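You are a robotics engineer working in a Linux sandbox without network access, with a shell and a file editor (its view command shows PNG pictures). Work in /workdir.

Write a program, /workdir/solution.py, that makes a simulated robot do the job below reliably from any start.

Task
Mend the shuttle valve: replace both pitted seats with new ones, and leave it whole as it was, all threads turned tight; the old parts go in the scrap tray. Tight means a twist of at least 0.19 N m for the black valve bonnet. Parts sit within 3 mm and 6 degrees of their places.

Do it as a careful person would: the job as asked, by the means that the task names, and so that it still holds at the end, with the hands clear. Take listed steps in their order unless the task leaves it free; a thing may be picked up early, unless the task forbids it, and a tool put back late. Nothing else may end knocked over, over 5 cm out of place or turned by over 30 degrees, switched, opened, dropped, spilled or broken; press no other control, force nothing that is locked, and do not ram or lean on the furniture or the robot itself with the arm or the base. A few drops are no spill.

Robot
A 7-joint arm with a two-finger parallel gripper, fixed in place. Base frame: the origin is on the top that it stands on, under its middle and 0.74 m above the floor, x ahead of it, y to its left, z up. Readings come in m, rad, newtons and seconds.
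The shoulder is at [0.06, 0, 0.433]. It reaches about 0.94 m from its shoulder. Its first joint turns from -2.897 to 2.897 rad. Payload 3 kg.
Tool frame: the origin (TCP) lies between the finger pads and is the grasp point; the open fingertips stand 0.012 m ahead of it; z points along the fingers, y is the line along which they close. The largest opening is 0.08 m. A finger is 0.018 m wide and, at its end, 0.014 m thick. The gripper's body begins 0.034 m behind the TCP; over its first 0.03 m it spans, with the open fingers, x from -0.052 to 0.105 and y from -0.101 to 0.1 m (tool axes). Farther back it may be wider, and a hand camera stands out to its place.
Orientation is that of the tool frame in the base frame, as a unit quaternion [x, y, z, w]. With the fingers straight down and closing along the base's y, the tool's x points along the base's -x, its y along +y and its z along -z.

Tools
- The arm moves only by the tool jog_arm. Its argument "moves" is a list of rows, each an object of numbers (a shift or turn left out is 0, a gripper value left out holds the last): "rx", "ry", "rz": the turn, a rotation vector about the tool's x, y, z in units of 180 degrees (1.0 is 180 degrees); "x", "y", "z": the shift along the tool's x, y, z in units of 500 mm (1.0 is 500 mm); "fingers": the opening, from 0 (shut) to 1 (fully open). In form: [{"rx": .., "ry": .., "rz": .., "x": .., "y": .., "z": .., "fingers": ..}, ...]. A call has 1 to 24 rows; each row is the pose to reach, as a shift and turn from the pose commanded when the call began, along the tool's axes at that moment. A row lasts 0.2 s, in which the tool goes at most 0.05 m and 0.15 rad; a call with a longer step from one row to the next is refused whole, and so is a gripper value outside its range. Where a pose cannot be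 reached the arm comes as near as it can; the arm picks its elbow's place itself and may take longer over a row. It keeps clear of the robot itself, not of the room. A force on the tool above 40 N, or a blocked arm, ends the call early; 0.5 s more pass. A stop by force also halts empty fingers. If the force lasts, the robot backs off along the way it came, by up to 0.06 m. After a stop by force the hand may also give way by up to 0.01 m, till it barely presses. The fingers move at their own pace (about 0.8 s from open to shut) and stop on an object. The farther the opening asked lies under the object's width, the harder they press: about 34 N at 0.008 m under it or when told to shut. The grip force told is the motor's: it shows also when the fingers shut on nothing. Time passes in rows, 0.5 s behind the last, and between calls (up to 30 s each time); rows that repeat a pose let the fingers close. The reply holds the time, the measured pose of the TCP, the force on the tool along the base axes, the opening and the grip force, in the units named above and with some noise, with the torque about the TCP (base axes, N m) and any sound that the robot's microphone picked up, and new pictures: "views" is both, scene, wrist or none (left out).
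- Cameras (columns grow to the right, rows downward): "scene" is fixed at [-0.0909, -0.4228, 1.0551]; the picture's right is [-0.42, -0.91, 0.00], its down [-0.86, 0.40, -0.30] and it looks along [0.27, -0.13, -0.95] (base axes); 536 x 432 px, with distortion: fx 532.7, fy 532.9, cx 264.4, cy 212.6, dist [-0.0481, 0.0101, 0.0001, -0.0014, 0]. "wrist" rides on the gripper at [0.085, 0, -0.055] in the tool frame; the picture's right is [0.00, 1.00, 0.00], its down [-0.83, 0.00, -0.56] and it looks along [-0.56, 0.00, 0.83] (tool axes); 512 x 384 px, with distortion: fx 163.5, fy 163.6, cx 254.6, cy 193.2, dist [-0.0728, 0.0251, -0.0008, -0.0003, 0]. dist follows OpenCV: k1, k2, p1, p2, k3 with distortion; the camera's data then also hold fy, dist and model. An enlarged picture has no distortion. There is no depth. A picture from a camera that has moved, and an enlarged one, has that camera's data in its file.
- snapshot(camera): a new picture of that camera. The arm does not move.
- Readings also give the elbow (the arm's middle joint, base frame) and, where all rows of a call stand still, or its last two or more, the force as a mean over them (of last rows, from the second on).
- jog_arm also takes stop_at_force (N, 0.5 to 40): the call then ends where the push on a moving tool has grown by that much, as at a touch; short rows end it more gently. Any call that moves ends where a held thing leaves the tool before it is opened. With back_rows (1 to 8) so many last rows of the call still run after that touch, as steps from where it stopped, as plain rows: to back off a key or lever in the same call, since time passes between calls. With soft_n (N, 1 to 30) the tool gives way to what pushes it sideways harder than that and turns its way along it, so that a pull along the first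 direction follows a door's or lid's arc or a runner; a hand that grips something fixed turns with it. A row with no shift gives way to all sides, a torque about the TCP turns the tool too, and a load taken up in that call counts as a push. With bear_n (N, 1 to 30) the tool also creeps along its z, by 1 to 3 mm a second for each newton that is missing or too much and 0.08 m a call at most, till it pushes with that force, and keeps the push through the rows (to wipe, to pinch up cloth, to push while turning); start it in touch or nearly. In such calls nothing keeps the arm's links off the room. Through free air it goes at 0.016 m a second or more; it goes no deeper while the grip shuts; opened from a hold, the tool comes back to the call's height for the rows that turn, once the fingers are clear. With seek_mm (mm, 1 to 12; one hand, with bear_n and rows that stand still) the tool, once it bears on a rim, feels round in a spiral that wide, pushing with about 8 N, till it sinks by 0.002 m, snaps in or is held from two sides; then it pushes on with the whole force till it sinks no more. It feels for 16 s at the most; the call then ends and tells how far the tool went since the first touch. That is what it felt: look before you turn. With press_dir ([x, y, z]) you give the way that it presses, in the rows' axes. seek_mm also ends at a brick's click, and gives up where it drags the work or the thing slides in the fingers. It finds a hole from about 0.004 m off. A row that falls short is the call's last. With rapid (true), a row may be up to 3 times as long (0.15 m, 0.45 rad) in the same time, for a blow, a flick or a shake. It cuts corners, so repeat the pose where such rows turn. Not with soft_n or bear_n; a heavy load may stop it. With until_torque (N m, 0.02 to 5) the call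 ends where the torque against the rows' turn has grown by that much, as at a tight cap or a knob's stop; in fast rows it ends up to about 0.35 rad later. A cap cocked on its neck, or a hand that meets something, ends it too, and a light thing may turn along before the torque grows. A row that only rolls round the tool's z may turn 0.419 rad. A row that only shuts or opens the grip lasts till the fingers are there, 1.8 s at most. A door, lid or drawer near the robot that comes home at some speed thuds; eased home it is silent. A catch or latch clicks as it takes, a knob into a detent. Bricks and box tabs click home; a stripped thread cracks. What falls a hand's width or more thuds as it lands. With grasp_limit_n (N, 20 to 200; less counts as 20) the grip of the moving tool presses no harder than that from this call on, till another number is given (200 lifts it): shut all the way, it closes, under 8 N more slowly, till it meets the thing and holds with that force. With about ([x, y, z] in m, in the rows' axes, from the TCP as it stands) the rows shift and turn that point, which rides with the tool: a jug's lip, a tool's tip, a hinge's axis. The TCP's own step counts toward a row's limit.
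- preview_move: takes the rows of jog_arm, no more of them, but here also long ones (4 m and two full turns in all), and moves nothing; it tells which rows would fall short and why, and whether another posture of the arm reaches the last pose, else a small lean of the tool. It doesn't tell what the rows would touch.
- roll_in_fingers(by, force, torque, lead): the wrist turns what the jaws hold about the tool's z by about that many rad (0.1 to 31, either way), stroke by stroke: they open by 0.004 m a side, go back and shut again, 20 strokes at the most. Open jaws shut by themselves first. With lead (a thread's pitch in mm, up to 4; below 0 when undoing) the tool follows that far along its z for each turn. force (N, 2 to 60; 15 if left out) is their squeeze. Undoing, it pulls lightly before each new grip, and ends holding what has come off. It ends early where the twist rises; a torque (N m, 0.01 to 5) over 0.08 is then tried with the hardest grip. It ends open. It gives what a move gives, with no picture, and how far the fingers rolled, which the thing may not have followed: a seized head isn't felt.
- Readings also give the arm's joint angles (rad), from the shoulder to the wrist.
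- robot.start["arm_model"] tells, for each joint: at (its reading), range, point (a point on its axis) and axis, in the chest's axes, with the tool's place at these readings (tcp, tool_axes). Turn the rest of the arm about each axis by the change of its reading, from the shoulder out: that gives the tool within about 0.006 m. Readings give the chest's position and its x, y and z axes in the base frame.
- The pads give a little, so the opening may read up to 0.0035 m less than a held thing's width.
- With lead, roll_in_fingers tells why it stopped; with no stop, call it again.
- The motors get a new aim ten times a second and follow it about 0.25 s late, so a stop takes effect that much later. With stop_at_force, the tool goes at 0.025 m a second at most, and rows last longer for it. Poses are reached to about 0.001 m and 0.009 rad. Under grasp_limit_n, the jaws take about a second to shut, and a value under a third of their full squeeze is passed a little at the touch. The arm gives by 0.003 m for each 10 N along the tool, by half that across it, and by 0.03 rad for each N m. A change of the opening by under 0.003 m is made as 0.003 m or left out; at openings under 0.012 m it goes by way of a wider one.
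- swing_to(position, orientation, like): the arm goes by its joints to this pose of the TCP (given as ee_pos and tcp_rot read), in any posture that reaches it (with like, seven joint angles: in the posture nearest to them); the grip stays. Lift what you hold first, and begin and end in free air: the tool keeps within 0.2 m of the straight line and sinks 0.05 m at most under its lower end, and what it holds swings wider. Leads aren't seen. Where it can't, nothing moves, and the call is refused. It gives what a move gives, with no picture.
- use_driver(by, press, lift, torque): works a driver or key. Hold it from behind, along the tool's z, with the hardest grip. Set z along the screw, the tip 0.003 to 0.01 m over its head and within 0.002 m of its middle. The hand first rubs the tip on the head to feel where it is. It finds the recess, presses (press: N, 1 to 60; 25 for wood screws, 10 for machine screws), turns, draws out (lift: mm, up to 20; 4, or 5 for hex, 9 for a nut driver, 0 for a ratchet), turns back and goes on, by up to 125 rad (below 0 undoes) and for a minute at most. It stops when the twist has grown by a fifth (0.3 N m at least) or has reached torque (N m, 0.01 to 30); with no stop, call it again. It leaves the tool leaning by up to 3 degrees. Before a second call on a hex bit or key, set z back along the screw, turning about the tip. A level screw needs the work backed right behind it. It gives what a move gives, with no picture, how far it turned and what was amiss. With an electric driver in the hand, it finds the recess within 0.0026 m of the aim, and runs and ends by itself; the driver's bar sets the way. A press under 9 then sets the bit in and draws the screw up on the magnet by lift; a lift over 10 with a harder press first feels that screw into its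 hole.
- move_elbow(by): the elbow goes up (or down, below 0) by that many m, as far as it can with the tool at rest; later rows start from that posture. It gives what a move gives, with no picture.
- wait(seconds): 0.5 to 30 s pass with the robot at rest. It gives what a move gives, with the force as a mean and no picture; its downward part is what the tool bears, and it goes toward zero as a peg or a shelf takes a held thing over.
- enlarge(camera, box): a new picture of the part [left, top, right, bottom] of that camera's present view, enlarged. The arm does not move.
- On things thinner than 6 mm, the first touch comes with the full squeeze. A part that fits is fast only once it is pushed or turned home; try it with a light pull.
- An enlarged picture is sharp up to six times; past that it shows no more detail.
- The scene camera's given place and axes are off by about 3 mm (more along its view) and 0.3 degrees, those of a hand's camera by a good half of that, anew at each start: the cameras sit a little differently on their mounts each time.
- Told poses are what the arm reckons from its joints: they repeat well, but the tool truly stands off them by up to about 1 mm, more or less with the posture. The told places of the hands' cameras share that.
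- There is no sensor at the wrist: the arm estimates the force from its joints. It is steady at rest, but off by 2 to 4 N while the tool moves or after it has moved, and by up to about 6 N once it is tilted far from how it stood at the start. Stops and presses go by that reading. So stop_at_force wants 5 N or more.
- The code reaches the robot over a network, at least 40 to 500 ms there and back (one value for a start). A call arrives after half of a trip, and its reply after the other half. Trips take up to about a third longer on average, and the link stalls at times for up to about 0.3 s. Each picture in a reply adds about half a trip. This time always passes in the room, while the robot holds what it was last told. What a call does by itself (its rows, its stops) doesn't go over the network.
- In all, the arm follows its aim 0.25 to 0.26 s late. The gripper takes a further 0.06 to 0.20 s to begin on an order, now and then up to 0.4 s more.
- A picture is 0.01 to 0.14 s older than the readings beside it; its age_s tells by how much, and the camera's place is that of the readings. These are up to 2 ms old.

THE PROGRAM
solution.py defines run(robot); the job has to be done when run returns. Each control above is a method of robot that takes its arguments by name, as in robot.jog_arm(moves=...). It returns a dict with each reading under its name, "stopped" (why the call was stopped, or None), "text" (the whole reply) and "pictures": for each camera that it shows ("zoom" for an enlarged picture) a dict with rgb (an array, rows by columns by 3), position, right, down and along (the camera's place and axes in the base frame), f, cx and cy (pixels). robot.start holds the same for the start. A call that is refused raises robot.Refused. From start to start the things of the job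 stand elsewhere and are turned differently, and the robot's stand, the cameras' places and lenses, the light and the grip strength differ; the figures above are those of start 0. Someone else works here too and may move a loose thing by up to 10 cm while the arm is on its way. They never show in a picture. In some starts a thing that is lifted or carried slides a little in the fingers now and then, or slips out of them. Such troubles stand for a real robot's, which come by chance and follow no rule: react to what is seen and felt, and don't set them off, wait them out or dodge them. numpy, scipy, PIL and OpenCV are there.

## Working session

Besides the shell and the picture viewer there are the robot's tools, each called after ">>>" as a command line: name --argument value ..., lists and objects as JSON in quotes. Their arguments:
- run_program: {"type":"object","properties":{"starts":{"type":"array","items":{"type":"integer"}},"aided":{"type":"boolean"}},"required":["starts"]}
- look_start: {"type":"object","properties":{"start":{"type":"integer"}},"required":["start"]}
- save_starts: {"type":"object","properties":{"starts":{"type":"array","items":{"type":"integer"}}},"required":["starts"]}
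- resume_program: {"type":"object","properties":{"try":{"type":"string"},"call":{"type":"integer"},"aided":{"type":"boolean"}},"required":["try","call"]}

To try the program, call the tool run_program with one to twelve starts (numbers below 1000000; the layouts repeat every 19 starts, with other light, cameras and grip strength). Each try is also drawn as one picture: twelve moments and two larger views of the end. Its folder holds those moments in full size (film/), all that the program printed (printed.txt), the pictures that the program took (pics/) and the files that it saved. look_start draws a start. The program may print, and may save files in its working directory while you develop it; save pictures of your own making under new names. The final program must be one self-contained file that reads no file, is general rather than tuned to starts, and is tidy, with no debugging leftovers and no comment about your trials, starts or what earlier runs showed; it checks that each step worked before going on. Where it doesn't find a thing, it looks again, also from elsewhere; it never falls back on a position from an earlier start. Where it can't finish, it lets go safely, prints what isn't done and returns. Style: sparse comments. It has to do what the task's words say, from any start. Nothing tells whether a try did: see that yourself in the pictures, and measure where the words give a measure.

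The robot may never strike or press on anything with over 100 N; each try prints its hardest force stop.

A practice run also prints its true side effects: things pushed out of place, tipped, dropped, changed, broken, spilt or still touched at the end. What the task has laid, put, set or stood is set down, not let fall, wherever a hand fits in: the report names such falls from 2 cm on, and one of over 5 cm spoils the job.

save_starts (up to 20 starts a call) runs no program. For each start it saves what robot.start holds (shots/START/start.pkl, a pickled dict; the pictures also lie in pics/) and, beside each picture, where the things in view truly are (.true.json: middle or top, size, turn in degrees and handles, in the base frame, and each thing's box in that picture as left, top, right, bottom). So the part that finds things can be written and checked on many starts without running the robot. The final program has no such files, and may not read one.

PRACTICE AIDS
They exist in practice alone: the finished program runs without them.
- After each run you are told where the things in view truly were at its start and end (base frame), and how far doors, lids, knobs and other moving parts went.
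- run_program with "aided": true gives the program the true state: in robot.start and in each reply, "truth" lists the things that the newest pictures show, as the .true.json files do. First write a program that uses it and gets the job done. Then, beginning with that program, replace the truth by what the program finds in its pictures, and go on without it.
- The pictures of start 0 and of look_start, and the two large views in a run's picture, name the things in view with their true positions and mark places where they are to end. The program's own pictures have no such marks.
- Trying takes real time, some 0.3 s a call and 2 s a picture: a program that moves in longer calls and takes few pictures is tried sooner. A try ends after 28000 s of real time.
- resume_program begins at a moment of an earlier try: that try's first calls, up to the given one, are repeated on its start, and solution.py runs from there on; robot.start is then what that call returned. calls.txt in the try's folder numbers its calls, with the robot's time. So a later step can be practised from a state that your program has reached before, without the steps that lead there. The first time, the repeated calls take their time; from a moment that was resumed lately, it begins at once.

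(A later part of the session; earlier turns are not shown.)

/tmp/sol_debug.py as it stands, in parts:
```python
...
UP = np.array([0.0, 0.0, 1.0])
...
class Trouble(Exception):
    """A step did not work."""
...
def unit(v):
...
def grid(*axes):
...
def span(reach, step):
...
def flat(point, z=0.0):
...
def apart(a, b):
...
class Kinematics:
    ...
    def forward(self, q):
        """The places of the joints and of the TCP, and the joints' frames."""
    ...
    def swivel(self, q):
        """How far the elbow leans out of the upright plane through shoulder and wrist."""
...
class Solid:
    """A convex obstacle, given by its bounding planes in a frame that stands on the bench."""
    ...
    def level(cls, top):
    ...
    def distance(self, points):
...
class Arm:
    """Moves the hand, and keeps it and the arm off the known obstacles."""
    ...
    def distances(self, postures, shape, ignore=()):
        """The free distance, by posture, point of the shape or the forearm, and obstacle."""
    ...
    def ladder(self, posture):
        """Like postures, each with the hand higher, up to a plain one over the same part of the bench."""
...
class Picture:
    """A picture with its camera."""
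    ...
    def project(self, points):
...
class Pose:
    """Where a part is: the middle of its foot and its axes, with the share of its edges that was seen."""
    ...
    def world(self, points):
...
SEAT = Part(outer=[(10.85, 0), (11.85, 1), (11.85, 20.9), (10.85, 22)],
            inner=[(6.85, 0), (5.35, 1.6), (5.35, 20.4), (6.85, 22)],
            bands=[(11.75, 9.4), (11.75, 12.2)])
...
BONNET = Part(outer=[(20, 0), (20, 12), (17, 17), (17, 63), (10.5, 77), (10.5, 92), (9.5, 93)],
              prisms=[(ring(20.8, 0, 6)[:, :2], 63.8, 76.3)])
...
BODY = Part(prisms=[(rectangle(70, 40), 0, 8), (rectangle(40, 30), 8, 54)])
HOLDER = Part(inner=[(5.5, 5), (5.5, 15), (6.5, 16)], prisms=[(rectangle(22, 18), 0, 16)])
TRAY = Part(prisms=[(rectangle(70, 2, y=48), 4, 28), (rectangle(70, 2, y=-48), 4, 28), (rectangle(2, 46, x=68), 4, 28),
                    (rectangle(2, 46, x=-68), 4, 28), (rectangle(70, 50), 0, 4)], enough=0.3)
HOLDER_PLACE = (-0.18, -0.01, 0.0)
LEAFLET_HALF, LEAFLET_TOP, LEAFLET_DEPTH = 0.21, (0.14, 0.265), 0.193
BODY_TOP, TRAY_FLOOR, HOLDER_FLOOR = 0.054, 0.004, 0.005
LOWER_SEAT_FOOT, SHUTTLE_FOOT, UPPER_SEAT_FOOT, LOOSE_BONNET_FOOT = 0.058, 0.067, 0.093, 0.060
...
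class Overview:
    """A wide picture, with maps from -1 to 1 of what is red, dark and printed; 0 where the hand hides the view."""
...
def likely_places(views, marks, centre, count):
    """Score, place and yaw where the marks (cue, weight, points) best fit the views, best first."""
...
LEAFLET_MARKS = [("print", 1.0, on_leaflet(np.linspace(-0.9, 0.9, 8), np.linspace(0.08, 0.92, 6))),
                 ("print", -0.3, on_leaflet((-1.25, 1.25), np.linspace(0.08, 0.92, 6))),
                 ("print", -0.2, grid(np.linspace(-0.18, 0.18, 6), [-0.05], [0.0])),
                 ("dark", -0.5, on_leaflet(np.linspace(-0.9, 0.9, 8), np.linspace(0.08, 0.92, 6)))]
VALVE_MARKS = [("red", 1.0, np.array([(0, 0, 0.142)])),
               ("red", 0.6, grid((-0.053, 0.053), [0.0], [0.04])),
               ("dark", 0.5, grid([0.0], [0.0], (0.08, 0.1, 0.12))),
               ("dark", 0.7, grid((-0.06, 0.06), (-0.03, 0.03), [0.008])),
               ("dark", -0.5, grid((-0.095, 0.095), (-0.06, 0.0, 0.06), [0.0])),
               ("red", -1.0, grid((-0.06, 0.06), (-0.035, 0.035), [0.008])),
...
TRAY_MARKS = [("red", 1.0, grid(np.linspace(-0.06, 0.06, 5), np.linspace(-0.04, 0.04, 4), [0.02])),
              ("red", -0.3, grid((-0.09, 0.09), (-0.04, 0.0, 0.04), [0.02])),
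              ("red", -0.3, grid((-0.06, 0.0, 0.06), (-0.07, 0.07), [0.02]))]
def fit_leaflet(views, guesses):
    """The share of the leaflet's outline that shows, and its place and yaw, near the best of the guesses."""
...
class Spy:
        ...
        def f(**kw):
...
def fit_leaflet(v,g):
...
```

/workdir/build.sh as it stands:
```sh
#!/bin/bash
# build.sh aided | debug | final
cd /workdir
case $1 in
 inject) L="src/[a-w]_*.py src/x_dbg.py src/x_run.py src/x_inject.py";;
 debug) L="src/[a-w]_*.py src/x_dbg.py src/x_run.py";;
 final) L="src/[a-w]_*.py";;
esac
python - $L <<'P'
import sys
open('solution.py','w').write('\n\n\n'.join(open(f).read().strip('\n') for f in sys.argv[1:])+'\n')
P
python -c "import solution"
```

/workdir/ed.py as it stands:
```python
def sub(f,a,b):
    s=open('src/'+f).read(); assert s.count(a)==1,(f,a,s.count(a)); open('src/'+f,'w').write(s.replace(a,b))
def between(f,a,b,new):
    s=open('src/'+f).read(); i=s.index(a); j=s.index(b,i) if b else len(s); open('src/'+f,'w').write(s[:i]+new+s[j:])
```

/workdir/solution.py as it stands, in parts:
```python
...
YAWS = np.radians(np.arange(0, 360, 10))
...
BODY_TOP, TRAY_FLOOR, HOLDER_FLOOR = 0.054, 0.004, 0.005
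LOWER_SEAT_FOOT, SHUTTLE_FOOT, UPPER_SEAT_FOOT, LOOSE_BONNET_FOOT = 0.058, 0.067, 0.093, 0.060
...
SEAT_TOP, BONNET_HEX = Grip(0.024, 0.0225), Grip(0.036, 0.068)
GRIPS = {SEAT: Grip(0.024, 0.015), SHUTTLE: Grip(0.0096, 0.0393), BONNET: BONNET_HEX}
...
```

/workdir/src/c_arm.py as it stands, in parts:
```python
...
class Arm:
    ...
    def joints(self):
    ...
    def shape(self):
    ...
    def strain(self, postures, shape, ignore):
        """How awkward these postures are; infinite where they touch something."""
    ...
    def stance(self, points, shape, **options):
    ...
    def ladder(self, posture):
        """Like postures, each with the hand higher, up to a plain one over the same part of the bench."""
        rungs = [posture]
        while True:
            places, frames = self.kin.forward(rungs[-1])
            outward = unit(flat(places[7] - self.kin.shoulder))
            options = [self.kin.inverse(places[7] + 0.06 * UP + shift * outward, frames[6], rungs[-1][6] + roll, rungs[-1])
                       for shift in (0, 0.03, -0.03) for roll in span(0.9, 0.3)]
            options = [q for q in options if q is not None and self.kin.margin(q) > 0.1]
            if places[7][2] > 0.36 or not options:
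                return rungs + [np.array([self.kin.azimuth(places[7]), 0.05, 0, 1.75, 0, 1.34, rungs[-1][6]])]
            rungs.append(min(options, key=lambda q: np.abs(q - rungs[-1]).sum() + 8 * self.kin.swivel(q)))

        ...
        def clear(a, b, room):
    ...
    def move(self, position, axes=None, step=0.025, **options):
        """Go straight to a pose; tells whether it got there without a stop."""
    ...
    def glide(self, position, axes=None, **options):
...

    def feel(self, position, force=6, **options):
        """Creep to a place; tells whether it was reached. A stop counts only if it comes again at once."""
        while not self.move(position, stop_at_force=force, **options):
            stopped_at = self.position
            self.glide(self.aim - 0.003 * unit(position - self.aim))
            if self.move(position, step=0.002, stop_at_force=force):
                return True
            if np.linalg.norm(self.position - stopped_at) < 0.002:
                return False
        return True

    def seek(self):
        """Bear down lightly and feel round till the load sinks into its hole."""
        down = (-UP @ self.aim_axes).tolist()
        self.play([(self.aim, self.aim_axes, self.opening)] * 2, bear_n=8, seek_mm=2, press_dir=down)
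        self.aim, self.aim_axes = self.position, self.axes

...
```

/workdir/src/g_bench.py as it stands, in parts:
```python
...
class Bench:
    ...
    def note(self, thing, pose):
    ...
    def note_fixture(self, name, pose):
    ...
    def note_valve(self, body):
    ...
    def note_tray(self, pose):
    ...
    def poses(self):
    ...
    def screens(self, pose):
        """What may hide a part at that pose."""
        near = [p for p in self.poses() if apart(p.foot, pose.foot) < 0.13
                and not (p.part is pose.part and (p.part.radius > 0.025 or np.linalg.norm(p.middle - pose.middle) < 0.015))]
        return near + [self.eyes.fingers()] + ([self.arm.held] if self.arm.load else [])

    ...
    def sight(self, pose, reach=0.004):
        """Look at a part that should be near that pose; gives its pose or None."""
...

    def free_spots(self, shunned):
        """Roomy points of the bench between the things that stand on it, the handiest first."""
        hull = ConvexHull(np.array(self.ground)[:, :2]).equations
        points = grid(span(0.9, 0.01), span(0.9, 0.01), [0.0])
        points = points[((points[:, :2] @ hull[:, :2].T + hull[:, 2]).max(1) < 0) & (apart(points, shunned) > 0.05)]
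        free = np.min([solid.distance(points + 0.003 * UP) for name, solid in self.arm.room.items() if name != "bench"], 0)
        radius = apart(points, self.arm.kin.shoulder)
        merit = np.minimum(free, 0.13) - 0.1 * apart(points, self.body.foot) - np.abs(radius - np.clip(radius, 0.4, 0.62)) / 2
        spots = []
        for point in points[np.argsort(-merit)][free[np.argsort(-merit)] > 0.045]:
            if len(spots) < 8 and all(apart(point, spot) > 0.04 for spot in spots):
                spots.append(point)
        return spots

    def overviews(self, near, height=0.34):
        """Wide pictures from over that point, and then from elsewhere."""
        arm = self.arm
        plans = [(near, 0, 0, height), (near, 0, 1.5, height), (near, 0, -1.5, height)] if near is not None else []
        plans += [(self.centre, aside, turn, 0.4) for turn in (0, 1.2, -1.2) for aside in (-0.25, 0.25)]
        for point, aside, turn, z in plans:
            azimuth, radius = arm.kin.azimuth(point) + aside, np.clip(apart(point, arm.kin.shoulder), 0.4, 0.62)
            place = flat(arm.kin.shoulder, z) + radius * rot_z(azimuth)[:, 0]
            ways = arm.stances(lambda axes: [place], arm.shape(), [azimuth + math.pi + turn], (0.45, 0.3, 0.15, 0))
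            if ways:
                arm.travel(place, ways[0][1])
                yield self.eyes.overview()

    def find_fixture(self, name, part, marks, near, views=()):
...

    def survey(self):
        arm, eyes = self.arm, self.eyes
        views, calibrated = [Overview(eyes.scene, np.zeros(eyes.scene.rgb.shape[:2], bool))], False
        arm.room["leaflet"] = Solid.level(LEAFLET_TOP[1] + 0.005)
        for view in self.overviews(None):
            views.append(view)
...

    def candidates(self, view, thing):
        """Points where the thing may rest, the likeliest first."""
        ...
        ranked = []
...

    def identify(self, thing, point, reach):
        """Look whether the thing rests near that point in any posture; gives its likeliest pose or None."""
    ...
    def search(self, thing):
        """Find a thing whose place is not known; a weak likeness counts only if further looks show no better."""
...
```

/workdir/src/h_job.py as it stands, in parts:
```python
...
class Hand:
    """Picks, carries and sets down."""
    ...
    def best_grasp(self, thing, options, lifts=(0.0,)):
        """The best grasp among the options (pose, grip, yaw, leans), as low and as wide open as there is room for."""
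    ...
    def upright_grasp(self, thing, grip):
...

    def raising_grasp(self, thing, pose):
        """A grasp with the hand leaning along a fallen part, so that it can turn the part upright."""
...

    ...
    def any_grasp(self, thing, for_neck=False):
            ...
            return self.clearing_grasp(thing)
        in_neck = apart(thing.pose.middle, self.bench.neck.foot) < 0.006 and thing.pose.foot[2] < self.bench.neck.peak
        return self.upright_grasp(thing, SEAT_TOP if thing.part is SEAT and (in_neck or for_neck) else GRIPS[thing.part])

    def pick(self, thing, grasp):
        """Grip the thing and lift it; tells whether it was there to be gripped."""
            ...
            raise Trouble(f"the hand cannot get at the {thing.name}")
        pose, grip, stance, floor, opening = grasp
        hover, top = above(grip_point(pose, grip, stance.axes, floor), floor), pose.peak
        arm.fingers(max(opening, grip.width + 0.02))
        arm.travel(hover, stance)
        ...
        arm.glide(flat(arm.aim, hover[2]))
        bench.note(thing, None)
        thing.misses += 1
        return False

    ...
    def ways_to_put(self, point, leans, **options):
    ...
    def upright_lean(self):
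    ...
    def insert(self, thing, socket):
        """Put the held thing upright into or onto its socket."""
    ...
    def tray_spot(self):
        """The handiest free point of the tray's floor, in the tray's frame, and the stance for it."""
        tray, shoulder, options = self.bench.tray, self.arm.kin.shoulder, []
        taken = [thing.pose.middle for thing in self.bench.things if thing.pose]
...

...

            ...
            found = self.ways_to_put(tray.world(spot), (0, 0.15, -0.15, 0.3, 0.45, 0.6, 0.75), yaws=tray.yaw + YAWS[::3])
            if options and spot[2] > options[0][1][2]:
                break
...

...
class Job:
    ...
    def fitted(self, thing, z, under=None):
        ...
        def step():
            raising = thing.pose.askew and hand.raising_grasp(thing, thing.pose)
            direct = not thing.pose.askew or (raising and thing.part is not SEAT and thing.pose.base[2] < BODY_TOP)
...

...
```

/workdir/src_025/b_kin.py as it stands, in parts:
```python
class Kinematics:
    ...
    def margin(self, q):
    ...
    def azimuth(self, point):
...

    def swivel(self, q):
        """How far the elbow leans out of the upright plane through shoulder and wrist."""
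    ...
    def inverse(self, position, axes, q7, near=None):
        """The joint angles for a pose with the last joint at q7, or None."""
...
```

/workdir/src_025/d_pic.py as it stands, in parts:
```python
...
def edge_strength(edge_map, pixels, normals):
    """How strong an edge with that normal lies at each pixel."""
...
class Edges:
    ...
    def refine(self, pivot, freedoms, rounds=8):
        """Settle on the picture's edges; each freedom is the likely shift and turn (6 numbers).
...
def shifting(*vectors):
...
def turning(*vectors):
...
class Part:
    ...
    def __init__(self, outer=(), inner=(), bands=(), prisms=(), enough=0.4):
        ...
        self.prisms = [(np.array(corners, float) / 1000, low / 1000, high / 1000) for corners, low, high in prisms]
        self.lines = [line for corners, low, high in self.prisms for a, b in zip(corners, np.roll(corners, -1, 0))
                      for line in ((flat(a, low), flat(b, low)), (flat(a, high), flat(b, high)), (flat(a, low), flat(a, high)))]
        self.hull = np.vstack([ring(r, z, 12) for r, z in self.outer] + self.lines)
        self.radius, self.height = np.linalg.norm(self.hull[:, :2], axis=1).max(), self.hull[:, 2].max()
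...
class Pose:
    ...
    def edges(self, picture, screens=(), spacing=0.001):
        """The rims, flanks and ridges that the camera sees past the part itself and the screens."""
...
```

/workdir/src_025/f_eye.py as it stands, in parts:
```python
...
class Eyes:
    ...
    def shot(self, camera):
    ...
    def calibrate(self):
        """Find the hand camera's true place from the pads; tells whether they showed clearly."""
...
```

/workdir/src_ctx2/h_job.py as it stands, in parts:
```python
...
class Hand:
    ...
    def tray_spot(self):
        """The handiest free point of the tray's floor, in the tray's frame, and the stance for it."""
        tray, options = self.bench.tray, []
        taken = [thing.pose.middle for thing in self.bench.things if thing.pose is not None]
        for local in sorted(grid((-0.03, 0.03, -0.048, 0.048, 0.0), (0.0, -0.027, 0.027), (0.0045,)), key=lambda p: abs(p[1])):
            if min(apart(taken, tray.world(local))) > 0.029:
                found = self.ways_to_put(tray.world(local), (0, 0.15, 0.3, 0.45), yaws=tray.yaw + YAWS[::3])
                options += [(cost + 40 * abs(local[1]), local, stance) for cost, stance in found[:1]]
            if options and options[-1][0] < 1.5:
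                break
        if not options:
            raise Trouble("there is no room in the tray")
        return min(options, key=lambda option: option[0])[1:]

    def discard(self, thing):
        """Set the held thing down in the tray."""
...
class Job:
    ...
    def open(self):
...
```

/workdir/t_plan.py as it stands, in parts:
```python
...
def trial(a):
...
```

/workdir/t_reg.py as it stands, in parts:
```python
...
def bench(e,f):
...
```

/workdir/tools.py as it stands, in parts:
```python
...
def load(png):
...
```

```bash
cd /workdir && sed -n 1,59p src/d_pic.py; sed -n 1,30p src/f_cue.py; sed -n 54,99p src/f_cue.py; cat src/f_eye.py
```

```text
class Picture:
    """A picture with its camera."""

    def __init__(self, data):
        self.rgb = np.asarray(data["rgb"], np.float32)
        self.position = np.array(data["position"], float)
        self.axes = np.array([data["right"], data["down"], data["along"]], float)
        self.focal = np.array([data["f"], data.get("fy", data["f"])], float)
        self.centre = np.array([data["cx"], data["cy"]], float)
        self.dist = np.array(data.get("dist", np.zeros(5)), float)
        self.size = np.array(self.rgb.shape[1::-1])

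    def project(self, points):
        local = (points - self.position) @ self.axes.T
        xy = np.clip(local[..., :2] / np.maximum(local[..., 2:], 1e-6), -3, 3)
        if self.dist.any():
            k1, k2, p1, p2, k3 = self.dist
            x, y = xy[..., 0], xy[..., 1]
            r = x * x + y * y
            xy = np.stack([x * k + 2 * p1 * x * y + p2 * (r + 2 * x * x),
                           y * k + 2 * p2 * x * y + p1 * (r + 2 * y * y)], -1)
        return xy * self.focal + self.centre

    def inside(self, pixels, border=1):
        return ((pixels >= border) & (pixels <= self.size - 1 - border)).all(-1)

    def scale(self, point):
        """Pixels to the metre at that point."""
        return self.focal[0] / max((point - self.position) @ self.axes[2], 1e-3)

    def edge_map(self, sigma):
        """The colour gradient's outer product (xx, xy, yy), scaled to the height of a step."""
        smooth = cv2.GaussianBlur(np.log(self.rgb + 30), (0, 0), sigma)
        gy, gx = (g * 2.5 * sigma for g in np.gradient(smooth, axis=(0, 1)))
        return np.dstack([(gx * gx).mean(2), (gx * gy).mean(2), (gy * gy).mean(2)])

    def contrast(self, sigma):
        return np.sqrt(self.edge_map(sigma)[..., ::2].sum(2))


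def sample(image, pixels):
    uv = pixels.reshape(-1, 2).astype(np.float32)
    padded = np.vstack([uv, np.zeros((-len(uv) % 1024, 2), np.float32)]).reshape(-1, 1024, 2)
    values = cv2.remap(image, padded, None, cv2.INTER_LINEAR)
    return values.reshape(-1, *image.shape[2:])[:len(uv)].reshape(pixels.shape[:-1] + image.shape[2:])


def edge_strength(edge_map, pixels, normals):
    """How strong an edge with that normal lies at each pixel."""
    xx, xy, yy = np.moveaxis(sample(edge_map, pixels), -1, 0)
    u, v = normals[..., 0], normals[..., 1]
    across = np.maximum(xx * u * u + 2 * xy * u * v + yy * v * v, 0)
    return np.maximum(np.sqrt(across) - np.sqrt(np.maximum(xx + yy - across, 0)), 0)


class Edges:
    """Points on a model's edges, with their directions, to be laid over a picture."""

def silhouette(picture, points, margin=2):
    """The pixels that the hull of these points covers."""
    mask = np.zeros(picture.rgb.shape[:2], np.uint8)
    ahead = points[(points - picture.position) @ picture.axes[2] > 0.005]
    if len(ahead) > 2:
        hull = cv2.convexHull(np.clip(picture.project(ahead), -5000, 5000).round().astype(np.int32))
        cv2.fillConvexPoly(mask, hull, 1)
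        cv2.polylines(mask, [hull], True, 1, 2 * margin + 1)
    return mask > 0


class Overview:
    """A wide picture, with maps from -1 to 1 of what is red, dark and printed; 0 where the hand hides the view."""

    def __init__(self, picture, hidden):
        self.picture, self.open = picture, ~hidden
        tone = np.log(cv2.GaussianBlur(picture.rgb, (0, 0), 0.7) + 30)
        light = tone.mean(2) - np.median(tone.mean(2)[self.open])
        ink = (picture.contrast(1.0) > 0.12) & self.open
        share = cv2.GaussianBlur(ink.astype(np.float32), (0, 0), 9) / (cv2.GaussianBlur(self.open.astype(np.float32), (0, 0), 9) + 0.01)
        near = np.ones((5, 5), np.uint8)
        cues = {"red": cv2.dilate((tone[..., 0] - tone[..., 1:].max(2) - 0.45) / 0.2, near),
                "dark": (-light - 0.35) / 0.2,
                "white": cv2.dilate((light - 0.15) / 0.15, near),
                "print": (share - 0.12) / 0.1}
        self.cues = {name: (np.clip(cue, -1, 1) * self.open).astype(np.float32) for name, cue in cues.items()}

    def cue(self, name, points):
        return sample(self.cues[name], self.picture.project(points))

            for (i, j), z in zip((points @ rot_z(yaw).T / step).round().astype(int)[:, :2] + pad, points[:, 2]):
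                score += weight / len(points) * layers[name, z][i:i + size, j:j + size]
        best_yaw[score > best] = yaw
        best = np.maximum(best, score)
    peaks = np.argwhere(best == ndimage.maximum_filter(best, 11))
    found = [(best[i, j], cells[i + pad, j + pad], best_yaw[i, j]) for i, j in peaks]
    return sorted(found, key=lambda item: -item[0])[:count]


def on_leaflet(across, up):
    """Points of the leaflet's face, in a frame at the middle of its front foot."""
    return grid(across, up) @ np.array([(LEAFLET_HALF, 0, 0), (0, *LEAFLET_TOP)])


LEAFLET_MARKS = [("print", 1.0, on_leaflet(np.linspace(-0.9, 0.9, 8), np.linspace(0.08, 0.92, 6))),
                 ("print", -0.3, on_leaflet((-1.25, 1.25), np.linspace(0.08, 0.92, 6))),
                 ("print", -0.2, grid(np.linspace(-0.18, 0.18, 6), [-0.05], [0.0])),
                 ("dark", -0.5, on_leaflet(np.linspace(-0.9, 0.9, 8), np.linspace(0.08, 0.92, 6)))]
VALVE_MARKS = [("red", 1.0, np.array([(0, 0, 0.142)])),
               ("red", 0.6, grid((-0.053, 0.053), [0.0], [0.04])),
               ("dark", 0.5, grid([0.0], [0.0], (0.08, 0.1, 0.12))),
               ("dark", 0.7, grid((-0.06, 0.06), (-0.03, 0.03), [0.008])),
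               ("dark", -0.5, grid((-0.095, 0.095), (-0.06, 0.0, 0.06), [0.0])),
               ("red", -1.0, grid((-0.06, 0.06), (-0.035, 0.035), [0.008])),
               ("white", 0.4, np.array([flat(HOLDER_PLACE, 0.016)]))]
TRAY_MARKS = [("red", 1.0, grid(np.linspace(-0.06, 0.06, 5), np.linspace(-0.04, 0.04, 4), [0.02])),
              ("red", -0.3, grid((-0.09, 0.09), (-0.04, 0.0, 0.04), [0.02])),
              ("red", -0.3, grid((-0.06, 0.0, 0.06), (-0.07, 0.07), [0.02]))]


def fit_leaflet(views, guesses):
    """The share of the leaflet's outline that shows, and its place and yaw, near the best of the guesses."""
    corners = on_leaflet((-1, 1), (0, 1))[[0, 2, 3, 1]]
    points, tangents = segments(list(zip(corners, np.roll(corners, -1, 0))), 0.02)

    def settle(place, yaw, reach, step, sigma):
        shifts, options = grid(span(reach, step), span(reach, step), [0.0]), []
        maps = [view.picture.edge_map(sigma) * view.open[..., None] for view in views]
        for turned in yaw + span(3.5 * reach, 5 * step):
            laid = [Edges(view.picture, points @ rot_z(turned).T + place, tangents @ rot_z(turned).T) for view in views]
            scores = sum(edges.scores(edge_map, shifts) * len(edges.points) for edges, edge_map in zip(laid, maps))
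            options.append((scores.max() / len(points) / len(views), place + shifts[scores.argmax()], turned))
        return max(options, key=lambda option: option[0])

    rough = [settle(place, yaw, 0.056, 0.008, 2.5) for _, place, yaw in guesses]
    return max((settle(place, yaw, 0.012, 0.003, 1.2) for _, place, yaw in rough), key=lambda option: option[0])
def pad_edges(gap):
    """The outline of the dark finger pads, in the tool frame."""
    x, front, back, half = 0.00825, 0.01015, -0.00545, gap / 2
    lines = []
    for s in (-1, 1):
        inner, outer, side = s * (half + 0.002), s * (half + 0.0075), s * (half + 0.00945)
        lines += [((x, inner, front), (x, outer, front)), ((-x, inner, back), (-x, outer, back)),
                  ((x, side, front - 0.002), (x, side, back + 0.002))]
    return segments(lines, 0.0005)


def camera_error(picture, position, axes, gap):
    """The shift and turn (tool frame) that bring the hand's camera to its true place, and how surely the pads tell them."""
    points, tangents = pad_edges(gap)
    edges = Edges(picture, points @ axes.T + position, tangents @ axes.T)
    steps = span(0.007, 0.0007)
    shifts = grid(steps, steps, steps)
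    coarse = shifts[edges.scores(picture.edge_map(2), shifts).argmax()]
    edges.points = edges.points + coarse
    fine, turn, support = edges.refine(picture.position, shifting(*np.eye(3) * 0.003) + turning(0.005 * picture.axes[2]))
    return -(coarse + fine) @ axes, axes.T @ turn.T @ axes, support


class Eyes:
    """The two cameras; the hand's camera is placed from the tool, on which it rides."""

    def __init__(self, robot, arm):
        self.robot, self.arm = robot, arm
        self.scene, self.wrist = (Picture(robot.start["pictures"][name]) for name in ("scene", "wrist"))
        self.mount, self.mount_axes = (self.wrist.position - arm.position) @ arm.axes, self.wrist.axes @ arm.axes
        self.twist = np.eye(3)

    def placed(self, picture, camera):
        if camera == "wrist":
            axes = self.arm.axes
            picture.position = self.arm.position + axes @ self.mount
            picture.axes = picture.axes @ (axes @ self.twist @ axes.T).T
        return picture

    def view(self, camera):
        """The camera as it stands now, with an earlier picture."""
        self.wrist.axes = self.mount_axes @ self.arm.axes.T
        return self.placed(self.wrist if camera == "wrist" else self.scene, camera)

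    def shot(self, camera):
        return self.placed(Picture(self.robot.snapshot(camera=camera)["pictures"][camera]), camera)

    def zoom(self, point, radius, camera="wrist"):
        """An enlarged picture of a ball round the point."""
        view = self.view(camera)
        pixels = view.project(point + radius * unit(grid(*[(-1.0, 0.0, 1.0)] * 3)))
        low, high = pixels.min(0), pixels.max(0)
        size = view.size * np.clip(((high - low) / view.size).max(), 1 / 6, 0.9)
        corner = np.clip((low + high - size) / 2, 0, view.size - size)
        box = [int(round(v)) for v in (*corner, *(corner + size))]
        return self.placed(Picture(self.robot.enlarge(camera=camera, box=box)["pictures"]["zoom"]), camera)

    def calibrate(self):
        """Find the hand camera's true place from the pads; tells whether they showed clearly."""
        arm = self.arm
        picture = self.zoom(arm.position, 0.3 * arm.gap + 0.017)
        shift, turn, support = camera_error(picture, arm.position, arm.axes, arm.gap)
        if support > 0.75:
            self.mount, self.twist = self.mount + shift, turn @ self.twist
        return support > 0.75

    def fingers(self):
        half = self.arm.gap * 500
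        shape = Part(prisms=[(rectangle(9, 8, y=s * (half + 8)), -40, 11) for s in (-1, 1)])
        return Pose(shape, self.arm.position, self.arm.axes)

    def overview(self):
        """A wide picture from the hand, less what the hand and its load hide."""
        arm, picture = self.arm, self.shot("wrist")
        half, pieces = arm.gap / 2, []
        for side in (-1, 1):
            pad = grid((-0.012, 0.012), side * (half + np.array([-0.001, 0.018])), (0.013, -0.005))
            root = grid((-0.013, 0.013), side * (half + np.array([0.014, 0.04])), [-0.036])
            pieces += [pad, np.vstack([pad[1::2], root])]
        pieces += [] if arm.load is None else [arm.load.outline()]
        hidden = np.any([silhouette(picture, piece @ arm.axes.T + arm.position) for piece in pieces], 0)
        palm = picture.project(arm.position + arm.axes @ (0.03, 0, -0.034))
        hidden[int(palm[1]):] = True
        return Overview(picture, hidden)
```

```bash
cd /workdir && for d in runs/02[4-9]_* runs/030_* runs/032_*; do grep -m1 "match HOLDER" $d/trace.txt | awk '{printf "%s ", $4}'; done; echo; for d in runs/02[4-9]_* runs/030_* runs/032_*; do grep -m1 "leaflet" $d/trace.txt | awk '{printf "%s ", $2}'; done; echo;  for d in runs/030_* runs/032_*; do grep -m1 -A1 "== reach" $d/trace.txt | tail -1| awk '{printf "%s@%s ", $1,$4}'; done
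```

```text
0.66 0.76 0.78 0.67 0.74 0.72 0.73 0.72 0.68 0.81 0.72 0.73 0.67 0.67 0.83 0.82 0.77 0.78 0.69 0.69 0.83 0.77 0.76 0.59 0.68 0.67 0.84 0.77 0.74 0.84 0.83 0.77 0.78 0.77 0.65 0.57 0.72 0.67 0.71 0.76 0.68 0.71 0.66 0.76 0.71 0.68 0.75 0.67 0.82 
0.37 0.44 0.45 0.43 0.43 0.45 0.45 0.45 0.45 0.42 0.48 0.32 0.46 0.43 0.48 0.44 0.44 0.43 0.47 0.44 0.47 0.44 0.43 0.51 0.32 0.36 0.48 0.44 0.42 0.41 0.45 0.35 0.50 0.51 0.46 0.45 0.30 0.43 0.40 0.50 0.36 0.41 0.34 0.39 0.46 0.48 0.39 0.45 0.47 
#31@51.0 #73@105.2 #34@42.5 #36@49.5 #34@49.5 #35@52.5 #33@44.2 #64@108.5 #48@66.9 #34@49.0 #34@49.7 #33@62.2 #31@45.0 #47@88.8 #33@42.9 #32@42.8 #64@113.9 #34@50.6 #50@87.2 #31@51.4 
```

```bash
cd /workdir && export OMP_NUM_THREADS=1 OPENBLAS_NUM_THREADS=1 && python - <<'E'
from ed import *
between('f_eye.py','class Eyes:','    def calibrate(','''class Eyes:
    """The cameras; the one on the hand is placed from the tool, on which it rides."""

    def __init__(self, robot, arm):
        self.robot, self.arm = robot, arm
        self.scene, self.wrist = (Picture(robot.start["pictures"][name]) for name in ("scene", "wrist"))
        self.mount, self.mount_axes = (self.wrist.position - arm.position) @ arm.axes, self.wrist.axes @ arm.axes
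        self.twist = np.eye(3)

    def placed(self, picture):
        axes = self.arm.axes
        picture.position = self.arm.position + axes @ self.mount
        picture.axes = picture.axes @ (axes @ self.twist @ axes.T).T
        return picture

    def zoom(self, point, radius):
        """An enlarged picture of a ball round the point."""
        self.wrist.axes = self.mount_axes @ self.arm.axes.T
        camera = self.placed(self.wrist)
        pixels = camera.project(point + radius * unit(grid(*[(-1.0, 0.0, 1.0)] * 3)))
        low, high = pixels.min(0), pixels.max(0)
        size = camera.size * np.clip(((high - low) / camera.size).max(), 1 / 6, 0.9)
        corner = np.clip((low + high - size) / 2, 0, camera.size - size)
        box = [int(round(v)) for v in (*corner, *(corner + size))]
        return self.placed(Picture(self.robot.enlarge(camera="wrist", box=box)["pictures"]["zoom"]))

''')
sub('f_eye.py','''        arm, picture = self.arm, self.shot("wrist")''','''        arm, picture = self.arm, self.placed(Picture(self.robot.snapshot(camera="wrist")["pictures"]["wrist"]))''')
sub('f_eye.py','''    """The shift and turn (tool frame) that bring the hand's camera to its true place, and how surely the pads tell them."""''','''    """The shift and turn (tool frame) that correct the hand camera's place, and how surely the pads tell them."""''')
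g='g_bench.py'
between(g,'    def survey(self','    def candidates(','''    def find_holder(self):
        """The shuttle's holder is sought beside the valve."""
        guess = Pose(HOLDER, self.body.world(HOLDER_PLACE), self.body.axes)
        for _ in itertools.chain([None], self.overviews(guess.foot)):
            seen = self.sight(guess, 0.02) or self.sight(guess, 0.05)
            if seen:
                return self.note_fixture("holder", seen)
        raise Trouble("the shuttle's holder is not to be seen")

    def look_round(self):
        """Wide pictures from high up, till the camera is set right and the tall leaflet is found."""
        arm, eyes = self.arm, self.eyes
        views, calibrated, support = [Overview(eyes.scene, np.zeros(eyes.scene.rgb.shape[:2], bool))], False, 0.0
        arm.room["leaflet"] = Solid.level(LEAFLET_TOP[1] + 0.005)
        for view in self.overviews(None):
            views.append(view)
            calibrated = calibrated or eyes.calibrate()
            if len(views) > 2:
                support, place, yaw = fit_leaflet(views, likely_places(views, LEAFLET_MARKS, self.centre, 6))
                if support > 0.32 and calibrated:
                    break
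        if support < 0.25:
            raise Trouble("the leaflet that stands in the arm's way is not to be made out")
        face = (*unit(np.array([0, -LEAFLET_TOP[1], LEAFLET_TOP[0]])), 0.005)
        arm.room["leaflet"] = Solid.box(place, yaw, (-LEAFLET_HALF - 0.005, LEAFLET_HALF + 0.005),
                                        (-0.005, LEAFLET_DEPTH + 0.005), LEAFLET_TOP[1], [face])
        return views

    def survey(self):
        views = self.look_round()
        valve, tray = (likely_places(views, marks, self.centre, 1)[0][1] for marks in (VALVE_MARKS, TRAY_MARKS))
        self.note(self.bonnet, Pose(BONNET, flat(valve, BODY_TOP)))
        self.note_valve(self.find_fixture("valve", BODY, VALVE_MARKS, valve, views))
        self.note(self.bonnet, Pose(BONNET, self.neck.foot, self.body.axes))
        for thing, z in ((self.old[0], LOWER_SEAT_FOOT), (self.shuttle, SHUTTLE_FOOT), (self.old[1], UPPER_SEAT_FOOT)):
            self.note(thing, Pose(thing.part, flat(self.neck.foot, z)))
        self.holder = self.find_holder()
        self.note_tray(self.find_fixture("tray", TRAY, TRAY_MARKS, tray, views))
        for seat in self.new:
            seat.last = self.holder.foot
            self.note(seat, self.search(seat))
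            seat.sought.clear()
        self.ground += [self.body.foot, self.holder.foot, self.tray.foot, *(seat.last for seat in self.new)]

''')
between('c_arm.py','    def feel(self','    def seek(','''    def feel(self, position, force=6, **options):
        """Creep to a place; tells whether it was reached. A stop counts only if it comes again at once."""
        for _ in range(12):
            if self.move(position, stop_at_force=force, **options):
                return True
            stopped_at = self.position
            self.glide(self.aim - 0.003 * unit(position - self.aim))
            if self.move(position, step=0.002, stop_at_force=force):
                return True
            if np.linalg.norm(self.position - stopped_at) < 0.002:
                break
        return False

''')
E
cat > t_one.py <<'E'
import sys,traceback; from t_plan import *
import t_plan
k,s=int(sys.argv[1]),int(sys.argv[2])
mk=t_plan.make
def make2(k):
    rb,job=mk(k); w=job.hand.withdraw
    def wd():
        e=sys.exc_info()[1]
        if not isinstance(e,Lost): print(e,[f.name for f in traceback.extract_tb(e.__traceback__)],np.round(job.arm.position,3),np.round(job.arm.joints,2))
        w()
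    job.hand.withdraw=wd; return rb,job
t_plan.make=make2
print(trial((k,s))[:6])
E
python t_one.py 12 14404 | cut -c1-260; python t_one.py 5 6006 | cut -c1-260;  python t_one.py 13 15606 | cut -c1-260; python t_one.py 10 12002 | cut -c1-260
```

```text
there is no clear way for the arm ['achieve', 'step', 'take', 'pick', 'travel', 'route'] [ 0.19 -0.36  0.2 ] [-1.23  0.04  0.    2.78 -0.    0.32 -0.35]
there is no clear way for the arm ['achieve', 'step', 'take', 'pick', 'travel', 'route'] [ 0.145 -0.69   0.186] [-1.45  0.76  0.    1.6  -0.    0.79 -0.4 ]
there is no clear way for the arm ['achieve', 'step', 'take', 'pick', 'travel', 'route'] [ 0.145 -0.69   0.186] [-1.45  0.76  0.    1.6  -0.    0.79 -0.4 ]
(12, 14404, 'FAIL fitting the new upper seat: there is no clear way for the arm', 'new upper seat at [-0.39  0.14] r=0.37', 167, 17)
there is no free place for the new lower seat ['achieve', 'step', 'set_aside'] [0.189 0.62  0.126] [ 1.74  0.84 -0.25  1.72 -0.73  0.88 -0.85]
(5, 6006, 'ok', 'new lower seat at [-0.32  0.05] r=0.71', 237, 6)
there is no free place for the new lower seat ['achieve', 'step', 'set_aside'] [ 0.326 -0.596  0.124] [-1.15  0.77  0.    1.77 -0.    0.6  -1.91]
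(13, 15606, 'ok', 'new lower seat at [-0.34  0.02] r=0.63', 245, 11)
the hand cannot get at the bonnet ['achieve', 'step', 'take', 'pick'] [ 0.145 -0.69   0.205] [-1.45  0.72  0.    1.6  -0.    0.82 -1.1 ]
the hand cannot get at the bonnet ['achieve', 'step', 'take', 'pick'] [ 0.145 -0.69   0.195] [-1.45  0.74  0.    1.6  -0.    0.8  -1.1 ]
the hand cannot get at the bonnet ['achieve', 'step', 'take', 'pick'] [ 0.145 -0.69   0.195] [-1.45  0.74  0.    1.6  -0.    0.8  -1.1 ]
(10, 12002, 'FAIL fitting the bonnet: the hand cannot get at the bonnet', 'bonnet at [0.12 0.07] r=0.82', 145, 13)
```

```bash
cd /workdir && export OMP_NUM_THREADS=1 OPENBLAS_NUM_THREADS=1 && python - <<'E'
from ed import *
h='h_job.py'
sub(h,'''        pose, grip, stance, floor, opening = grasp
''','''        pose, grip, stance, floor, opening = grasp
        thing.misses += 1
''')
sub(h,'''        bench.note(thing, None)
        thing.misses += 1
''','''        bench.note(thing, None)
''')
sub(h,'raising = thing.pose.askew and hand.raising_grasp(','raising = thing.pose.askew and thing.misses < 2 and hand.raising_grasp(')
E
cat > /tmp/d.py <<'E'
import sys; sys.path.insert(0,'.')
import t_plan; from t_plan import *
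wa=Hand.ways_aside
def w(self,thing,point):
    r=list(wa(self,thing,point))
    if thing.part is SEAT: print(np.round(point,2),round(self.upright_lean(),2),np.round(self.arm.load.axis,2),np.round(self.arm.load.middle,3),len(r))
    return r
Hand.ways_aside=w
print(trial((5,6006))[:6])
E
python /tmp/d.py | head -12; python t_one.py 12 14404 | cut -c1-260
```

```text
[0.19 0.62 0.  ] -0.81 [-0. -1. -0.] [-0.     0.     0.002] 1
[0.09 0.28 0.  ] -0.83 [-0.74 -0.   -0.67] [-0.002  0.     0.004] 0
[0.09 0.28 0.  ] -0.83 [-0.74 -0.   -0.67] [-0.002  0.     0.004] 0
[0.19 0.62 0.  ] -0.89 [-0.78  0.   -0.63] [-0.002 -0.     0.004] 107
(5, 6006, 'ok', 'new lower seat at [-0.32  0.05] r=0.71', 237, 6)
there is no clear way for the arm ['achieve', 'step', 'take', 'pick', 'travel', 'route'] [ 0.19 -0.36  0.2 ] [-1.23  0.04  0.    2.78 -0.    0.32 -0.35]
there is no clear way for the arm ['achieve', 'step', 'take', 'pick', 'travel', 'route'] [ 0.145 -0.69   0.186] [-1.45  0.76  0.    1.6  -0.    0.79 -0.4 ]
there is no clear way for the arm ['achieve', 'step', 'take', 'pick', 'travel', 'route'] [ 0.145 -0.69   0.186] [-1.45  0.76  0.    1.6  -0.    0.79 -0.4 ]
(12, 14404, 'FAIL fitting the new upper seat: there is no clear way for the arm', 'new upper seat at [-0.39  0.14] r=0.37', 167, 14)
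```

```bash
cd /workdir && export OMP_NUM_THREADS=1 OPENBLAS_NUM_THREADS=1 && cat > /tmp/d.py <<'E'
import sys; sys.path.insert(0,'.')
import t_plan; from t_plan import *
r0=Arm.route; n=[0]
def route(self,goal):
    try: return r0(self,goal)
    except Trouble:
        n[0]+=1
        if n[0]==1:
            names=list(self.room); sh=self.shape()
            for q in self.ladder(goal):
                d=self.distances([q],sh).min((0,1)); i=np.argsort(d)[:2]; print(np.round(q,2),np.round(self.kin.forward(q)[0][7],2),[(names[j],round(d[j],3)) for j in i])
        raise
Arm.route=route
print(trial((12,14404))[:6])
E
python /tmp/d.py | cut -c1-200
```

```text
[-1.61  0.38  0.45  2.69 -1.01  0.19 -2.99] [ 0.28 -0.29  0.12] [('leaflet', np.float64(0.008)), (('tray', 2), np.float64(0.082))]
[-2.03  0.25  0.96  2.7  -0.63  0.36 -3.29] [ 0.29 -0.32  0.18] [('leaflet', np.float64(-0.021)), ('stand', np.float64(0.114))]
[-2.54  0.34  1.51  2.61 -0.63  0.6  -3.29] [ 0.31 -0.34  0.24] [('leaflet', np.float64(0.007)), ('stand', np.float64(0.163))]
[-2.67  0.45  1.71  2.49 -0.62  0.82 -3.29] [ 0.33 -0.37  0.3 ] [('leaflet', np.float64(0.025)), ('stand', np.float64(0.191))]
[-2.65  0.52  1.78  2.34 -0.61  1.02 -3.29] [ 0.35 -0.39  0.36] [('leaflet', np.float64(0.085)), ('mast', np.float64(0.193))]
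[-0.94  0.05  0.    1.75  0.    1.34 -3.29] [ 0.4  -0.47  0.53] [('leaflet', np.float64(0.253)), ('mast', np.float64(0.262))]
(12, 14404, 'FAIL fitting the new upper seat: there is no clear way for the arm', 'new upper seat at [-0.39  0.14] r=0.37', 167, 16)
```

```bash
cd /workdir && export OMP_NUM_THREADS=1 OPENBLAS_NUM_THREADS=1 && python - <<'E'
from ed import *
sub('c_arm.py','''            rungs.append(min(options, key=lambda q: np.abs(q - rungs[-1]).sum() + 8 * self.kin.swivel(q)))''','''            tight = np.maximum(0.02 - self.distances(options, self.shape()).min((1, 2)), 0)
            costs = [np.abs(q - rungs[-1]).sum() + 8 * self.kin.swivel(q) for q in options] + 100 * tight
            rungs.append(options[costs.argmin()])''')
between('g_bench.py','    def free_spots(','    def overviews(','''    def free_spots(self, shunned):
        """Roomy points of the bench among the things that stand on it, the handiest first."""
        hull = ConvexHull(np.array(self.ground)[:, :2]).equations
        points = grid(span(0.9, 0.01), span(0.9, 0.01), [0.0])
        outside = (points[:, :2] @ hull[:, :2].T + hull[:, 2]).max(1)
        points, outside = points[outside < 0.025], outside[outside < 0.025]
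        solids = [solid for name, solid in self.arm.room.items() if name != "bench"]
        free = np.min([solid.distance(points + 0.003 * UP) for solid in solids], 0)
        radius = apart(points, self.arm.kin.shoulder)
        merit = np.minimum(free, 0.13) - 0.1 * apart(points, self.body.foot) - np.abs(radius - np.clip(radius, 0.4, 0.62)) / 2
        merit -= 0.06 * (outside > 0) + 0.2 * (apart(points, shunned) < 0.05)
        spots = []
        for i in np.argsort(-merit):
            if len(spots) < 10 and free[i] > 0.045 and all(apart(points[i], spot) > 0.04 for spot in spots):
                spots.append(points[i])
        return spots

''')
E
python t_one.py 12 14404 | cut -c1-260; python t_one.py 5 6006 | cut -c1-260;  python t_one.py 13 15606 | cut -c1-260; python t_plan.py | cut -c1-200
```

```text
(12, 14404, 'ok', 'new upper seat at [-0.39  0.14] r=0.37', 255, 20)
(5, 6006, 'ok', 'new lower seat at [-0.33 -0.09] r=0.69', 219, 7)
(13, 15606, 'ok', 'new lower seat at [-0.34  0.1 ] r=0.65', 228, 12)
19 of 19 max time 15
```

```bash
cd /workdir && ./build.sh final && python -m pyflakes solution.py 2>&1 | head -3; python - <<'E'
import ast,re,collections
s=open('solution.py').read(); t=ast.parse(s)
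names=[n.name for n in ast.walk(t) if isinstance(n,(ast.FunctionDef,ast.ClassDef))]
names+=[x.id for n in t.body if isinstance(n,ast.Assign) for tg in n.targets for x in ast.walk(tg) if isinstance(x,ast.Name)]
names+=[x.attr for x in ast.walk(t) if isinstance(x,ast.Attribute) and isinstance(x.ctx,ast.Store)]
print([n for n in set(names) if len(re.findall(r'\b'+n+r'\b',s))<2])
L=s.split('\n'); print(len(L),collections.Counter(len(l)//5*5 for l in L if len(l)>120))
for f in ast.walk(t):
    if isinstance(f,ast.FunctionDef):
        st={x.id for x in ast.walk(f) if isinstance(x,ast.Name) and isinstance(x.ctx,ast.Store)}|{a.arg for a in f.args.args}
        ld={x.id for x in ast.walk(f) if isinstance(x,ast.Name) and isinstance(x.ctx,ast.Load)}
        if st-ld-{'_','self'}: print(f.name,st-ld-{'_','self'})
for i,l in enumerate(L):
    if len(l)>124: print(i+1,l.strip()[:60],len(l))
E
```

```text
python3.13: No module named pyflakes
['run']
1733 Counter({120: 9, 125: 6, 135: 1})
580 for line in ((flat(a, low), flat(b, low)), (flat(a, high), f 128
760 share = cv2.GaussianBlur(ink.astype(np.float32), (0, 0), 9)  136
1056 merit = np.minimum(free, 0.13) - 0.1 * apart(points, self.bo 126
1190 poses += filter(None, [self.identify(thing, point, 0.05 if t 127
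1291 options = ([(thing.pose, grip, yaw, leans) for yaw in yaws]  127
1463 return abs(radius - np.clip(radius, 0.4, 0.65)) + 0.5 * abs( 126
1718 self.fitted(upper, UPPER_SEAT_FOOT, bench.shuttle), self.fit 127
```

```bash
cd /workdir && ./build.sh final && awk 'length>120 {print NR": "$0}' solution.py
```

```text
299:                     cost = price + self.strain(np.array(postures), shape, ignore) + 0.1 * abs(stance.q7 - self.joints[6])
315:             options = [self.kin.inverse(places[7] + 0.06 * UP + shift * outward, frames[6], rungs[-1][6] + roll, rungs[-1])
522:         strength = edge_strength(edge_map, self.picture.project(self.points)[:, None] + steps[:, None] * normals, normals)
580:                       for line in ((flat(a, low), flat(b, low)), (flat(a, high), flat(b, high)), (flat(a, low), flat(a, high)))]
760:         share = cv2.GaussianBlur(ink.astype(np.float32), (0, 0), 9) / (cv2.GaussianBlur(self.open.astype(np.float32), (0, 0), 9) + 0.01)
861:     fine, turn, support = edges.refine(picture.position, shifting(*np.eye(3) * 0.003) + turning(0.005 * picture.axes[2]))
1003:         return list(filter(None, [self.body, self.neck, self.holder, self.tray, *(thing.pose for thing in self.things)]))
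1008:                 and not (p.part is pose.part and (p.part.radius > 0.025 or np.linalg.norm(p.middle - pose.middle) < 0.015))]
1056:         merit = np.minimum(free, 0.13) - 0.1 * apart(points, self.body.foot) - np.abs(radius - np.clip(radius, 0.4, 0.62)) / 2
1157:             twins = [other.pose.middle for other in self.things if other.pose and other.part is part and other is not thing]
1190:             poses += filter(None, [self.identify(thing, point, 0.05 if thing.part is BONNET or point[2] > BODY_TOP else 0.02)])
1291:         options = ([(thing.pose, grip, yaw, leans) for yaw in yaws] for leans in ((0,), (-0.15, 0.15, 0.3), (0.45, -0.3, 0.6)))
1319:         return self.upright_grasp(thing, SEAT_TOP if thing.part is SEAT and (in_neck or for_neck) else GRIPS[thing.part])
1463:             return abs(radius - np.clip(radius, 0.4, 0.65)) + 0.5 * abs(spot[1]) + abs(abs(spot[0]) - 0.03) / 4 + 50 * spot[2]
1466:             found = self.ways_to_put(tray.world(spot), (0, 0.15, -0.15, 0.3, 0.45, 0.6, 0.75), yaws=tray.yaw + YAWS[::3])
1718:                       self.fitted(upper, UPPER_SEAT_FOOT, bench.shuttle), self.fitted(bench.bonnet, LOOSE_BONNET_FOOT, upper)])
```

```bash
cd /workdir && export OMP_NUM_THREADS=1 OPENBLAS_NUM_THREADS=1 && python - <<'E'
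from ed import *
c,d,f,e,g,h='c_arm.py d_pic.py f_cue.py f_eye.py g_bench.py h_job.py'.split()
sub(c,'''                    cost = price + self.strain(np.array(postures), shape, ignore) + 0.1 * abs(stance.q7 - self.joints[6])
                    found += [(cost, stance)] if cost < math.inf else []''','''                    cost = self.strain(np.array(postures), shape, ignore) + 0.1 * abs(stance.q7 - self.joints[6])
                    found += [(price + cost, stance)] if cost < math.inf else []''')
between(c,'''            places, frames = self.kin.forward(rungs[-1])''','''    def route(''','''            last = rungs[-1]
            places, frames = self.kin.forward(last)
            outward = unit(flat(places[7] - self.kin.shoulder))
            options = [self.kin.inverse(places[7] + 0.06 * UP + shift * outward, frames[6], last[6] + roll, last)
                       for shift in (0, 0.03, -0.03) for roll in span(0.9, 0.3)]
            options = [q for q in options if q is not None and self.kin.margin(q) > 0.1]
            if places[7][2] > 0.36 or not options:
                return rungs + [np.array([self.kin.azimuth(places[7]), 0.05, 0, 1.75, 0, 1.34, last[6]])]
            tight = np.maximum(0.02 - self.distances(options, self.shape()).min((1, 2)), 0)
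            costs = [np.abs(q - last).sum() + 8 * self.kin.swivel(q) for q in options] + 100 * tight
            rungs.append(options[costs.argmin()])

''')
sub(d,'''        strength = edge_strength(edge_map, self.picture.project(self.points)[:, None] + steps[:, None] * normals, normals)''','''        pixels = self.picture.project(self.points)[:, None] + steps[:, None] * normals
        strength = edge_strength(edge_map, pixels, normals)''')
between(d,'''        self.lines = [line for''','''        self.hull =''','''        self.lines = []
        for corners, low, high in self.prisms:
            for a, b in zip(corners, np.roll(corners, -1, 0)):
                self.lines += [(flat(a, low), flat(b, low)), (flat(a, high), flat(b, high)),
                               (flat(a, low), flat(a, high))]
''')
between(f,'''        share = cv2''','''        near = np''','''        inked, shown = (cv2.GaussianBlur(mask.astype(np.float32), (0, 0), 9) for mask in (ink, self.open))
''')
sub(f,'"print": (share - 0.12) / 0.1}','"print": (inked / (shown + 0.01) - 0.12) / 0.1}')
sub(e,'''    fine, turn, support = edges.refine(picture.position, shifting(*np.eye(3) * 0.003) + turning(0.005 * picture.axes[2]))''','''    freedoms = shifting(*np.eye(3) * 0.003) + turning(0.005 * picture.axes[2])
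    fine, turn, support = edges.refine(picture.position, freedoms)''')
sub(g,'''        return list(filter(None, [self.body, self.neck, self.holder, self.tray, *(thing.pose for thing in self.things)]))''','''        poses = [self.body, self.neck, self.holder, self.tray, *(thing.pose for thing in self.things)]
        return [pose for pose in poses if pose]''')
between(g,'''        near = [p for p in self.poses()''','''        return near +''','''        def same(other):
            close = np.linalg.norm(other.middle - pose.middle) < 0.015
            return other.part is pose.part and (close or pose.part.radius > 0.025)

        near = [other for other in self.poses() if apart(other.foot, pose.foot) < 0.13 and not same(other)]
''')
sub(g,'''        radius = apart(points, self.arm.kin.shoulder)
        merit = np.minimum(free, 0.13) - 0.1 * apart(points, self.body.foot) - np.abs(radius - np.clip(radius, 0.4, 0.62)) / 2
''','''        merit = np.minimum(free, 0.13) - 0.1 * apart(points, self.body.foot) - self.arm.kin.stretch(points) / 2
''')
sub('b_kin.py','''    def swivel(self, q):''','''    def stretch(self, points):
        """How far the points lie outside the ring in which the arm works at ease."""
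        radius = apart(points, self.shoulder)
        return np.abs(radius - np.clip(radius, 0.4, 0.63))

    def swivel(self, q):''')
sub(g,'''            twins = [other.pose.middle for other in self.things if other.pose and other.part is part and other is not thing]
            return sum((np.linalg.norm(points - middle, axis=-1) < 0.01 for middle in twins),''','''            twins = [other.pose for other in self.things if other.pose and other.part is part and other is not thing]
            return sum((np.linalg.norm(points - twin.middle, axis=-1) < 0.01 for twin in twins),''')
sub(g,'''            poses += filter(None, [self.identify(thing, point, 0.05 if thing.part is BONNET or point[2] > BODY_TOP else 0.02)])''','''            reach = 0.05 if thing.part is BONNET or point[2] > BODY_TOP else 0.02
            poses += filter(None, [self.identify(thing, point, reach)])''')
between(h,'''        options = ([(thing.pose, grip, yaw, leans)''','''    def raising_grasp''','''        for leans in ((0,), (-0.15, 0.15, 0.3), (0.45, -0.3, 0.6)):
            grasp = self.best_grasp(thing, [(thing.pose, grip, yaw, leans) for yaw in yaws], (0.0, 0.008))
            if grasp:
                return grasp
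        return None

''')
between(h,'''        in_neck = apart(''','''    def pick(''','''        pose, neck = thing.pose, self.bench.neck
        in_neck = apart(pose.middle, neck.foot) < 0.006 and pose.foot[2] < neck.peak
        by_top = thing.part is SEAT and (in_neck or for_neck)
        return self.upright_grasp(thing, SEAT_TOP if by_top else GRIPS[thing.part])

''')
between(h,'''        tray, shoulder, options =''','''            if options and spot[2]''','''        tray, options = self.bench.tray, []
        taken = [thing.pose.middle for thing in self.bench.things if thing.pose]
        spots = [p for p in grid(span(0.048, 0.012), span(0.028, 0.014), [TRAY_FLOOR, TRAY_FLOOR + 0.012])
                 if apart(taken, tray.world(p)).min() > 0.028]

        def awkwardness(spot):
            x, y, z = np.abs(spot)
            return self.arm.kin.stretch(tray.world(spot)) + abs(x - 0.03) / 4 + y / 2 + 50 * z

        for spot in sorted(spots, key=awkwardness):
            leans = (0, 0.15, -0.15, 0.3, 0.45, 0.6, 0.75)
            found = self.ways_to_put(tray.world(spot), leans, yaws=tray.yaw + YAWS[::3])
''')
sub(h,'''                      self.fitted(upper, UPPER_SEAT_FOOT, bench.shuttle), self.fitted(bench.bonnet, LOOSE_BONNET_FOOT, upper)])''','''                      self.fitted(upper, UPPER_SEAT_FOOT, bench.shuttle),
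                      self.fitted(bench.bonnet, LOOSE_BONNET_FOOT, upper)])''')
E
./build.sh final && awk 'length>120 {print NR": "$0}' solution.py; python t_plan.py | cut -c1-200; ./build.sh debug; rm -rf src_033; cp -r src src_033
```

```text
19 of 19 max time 14
```

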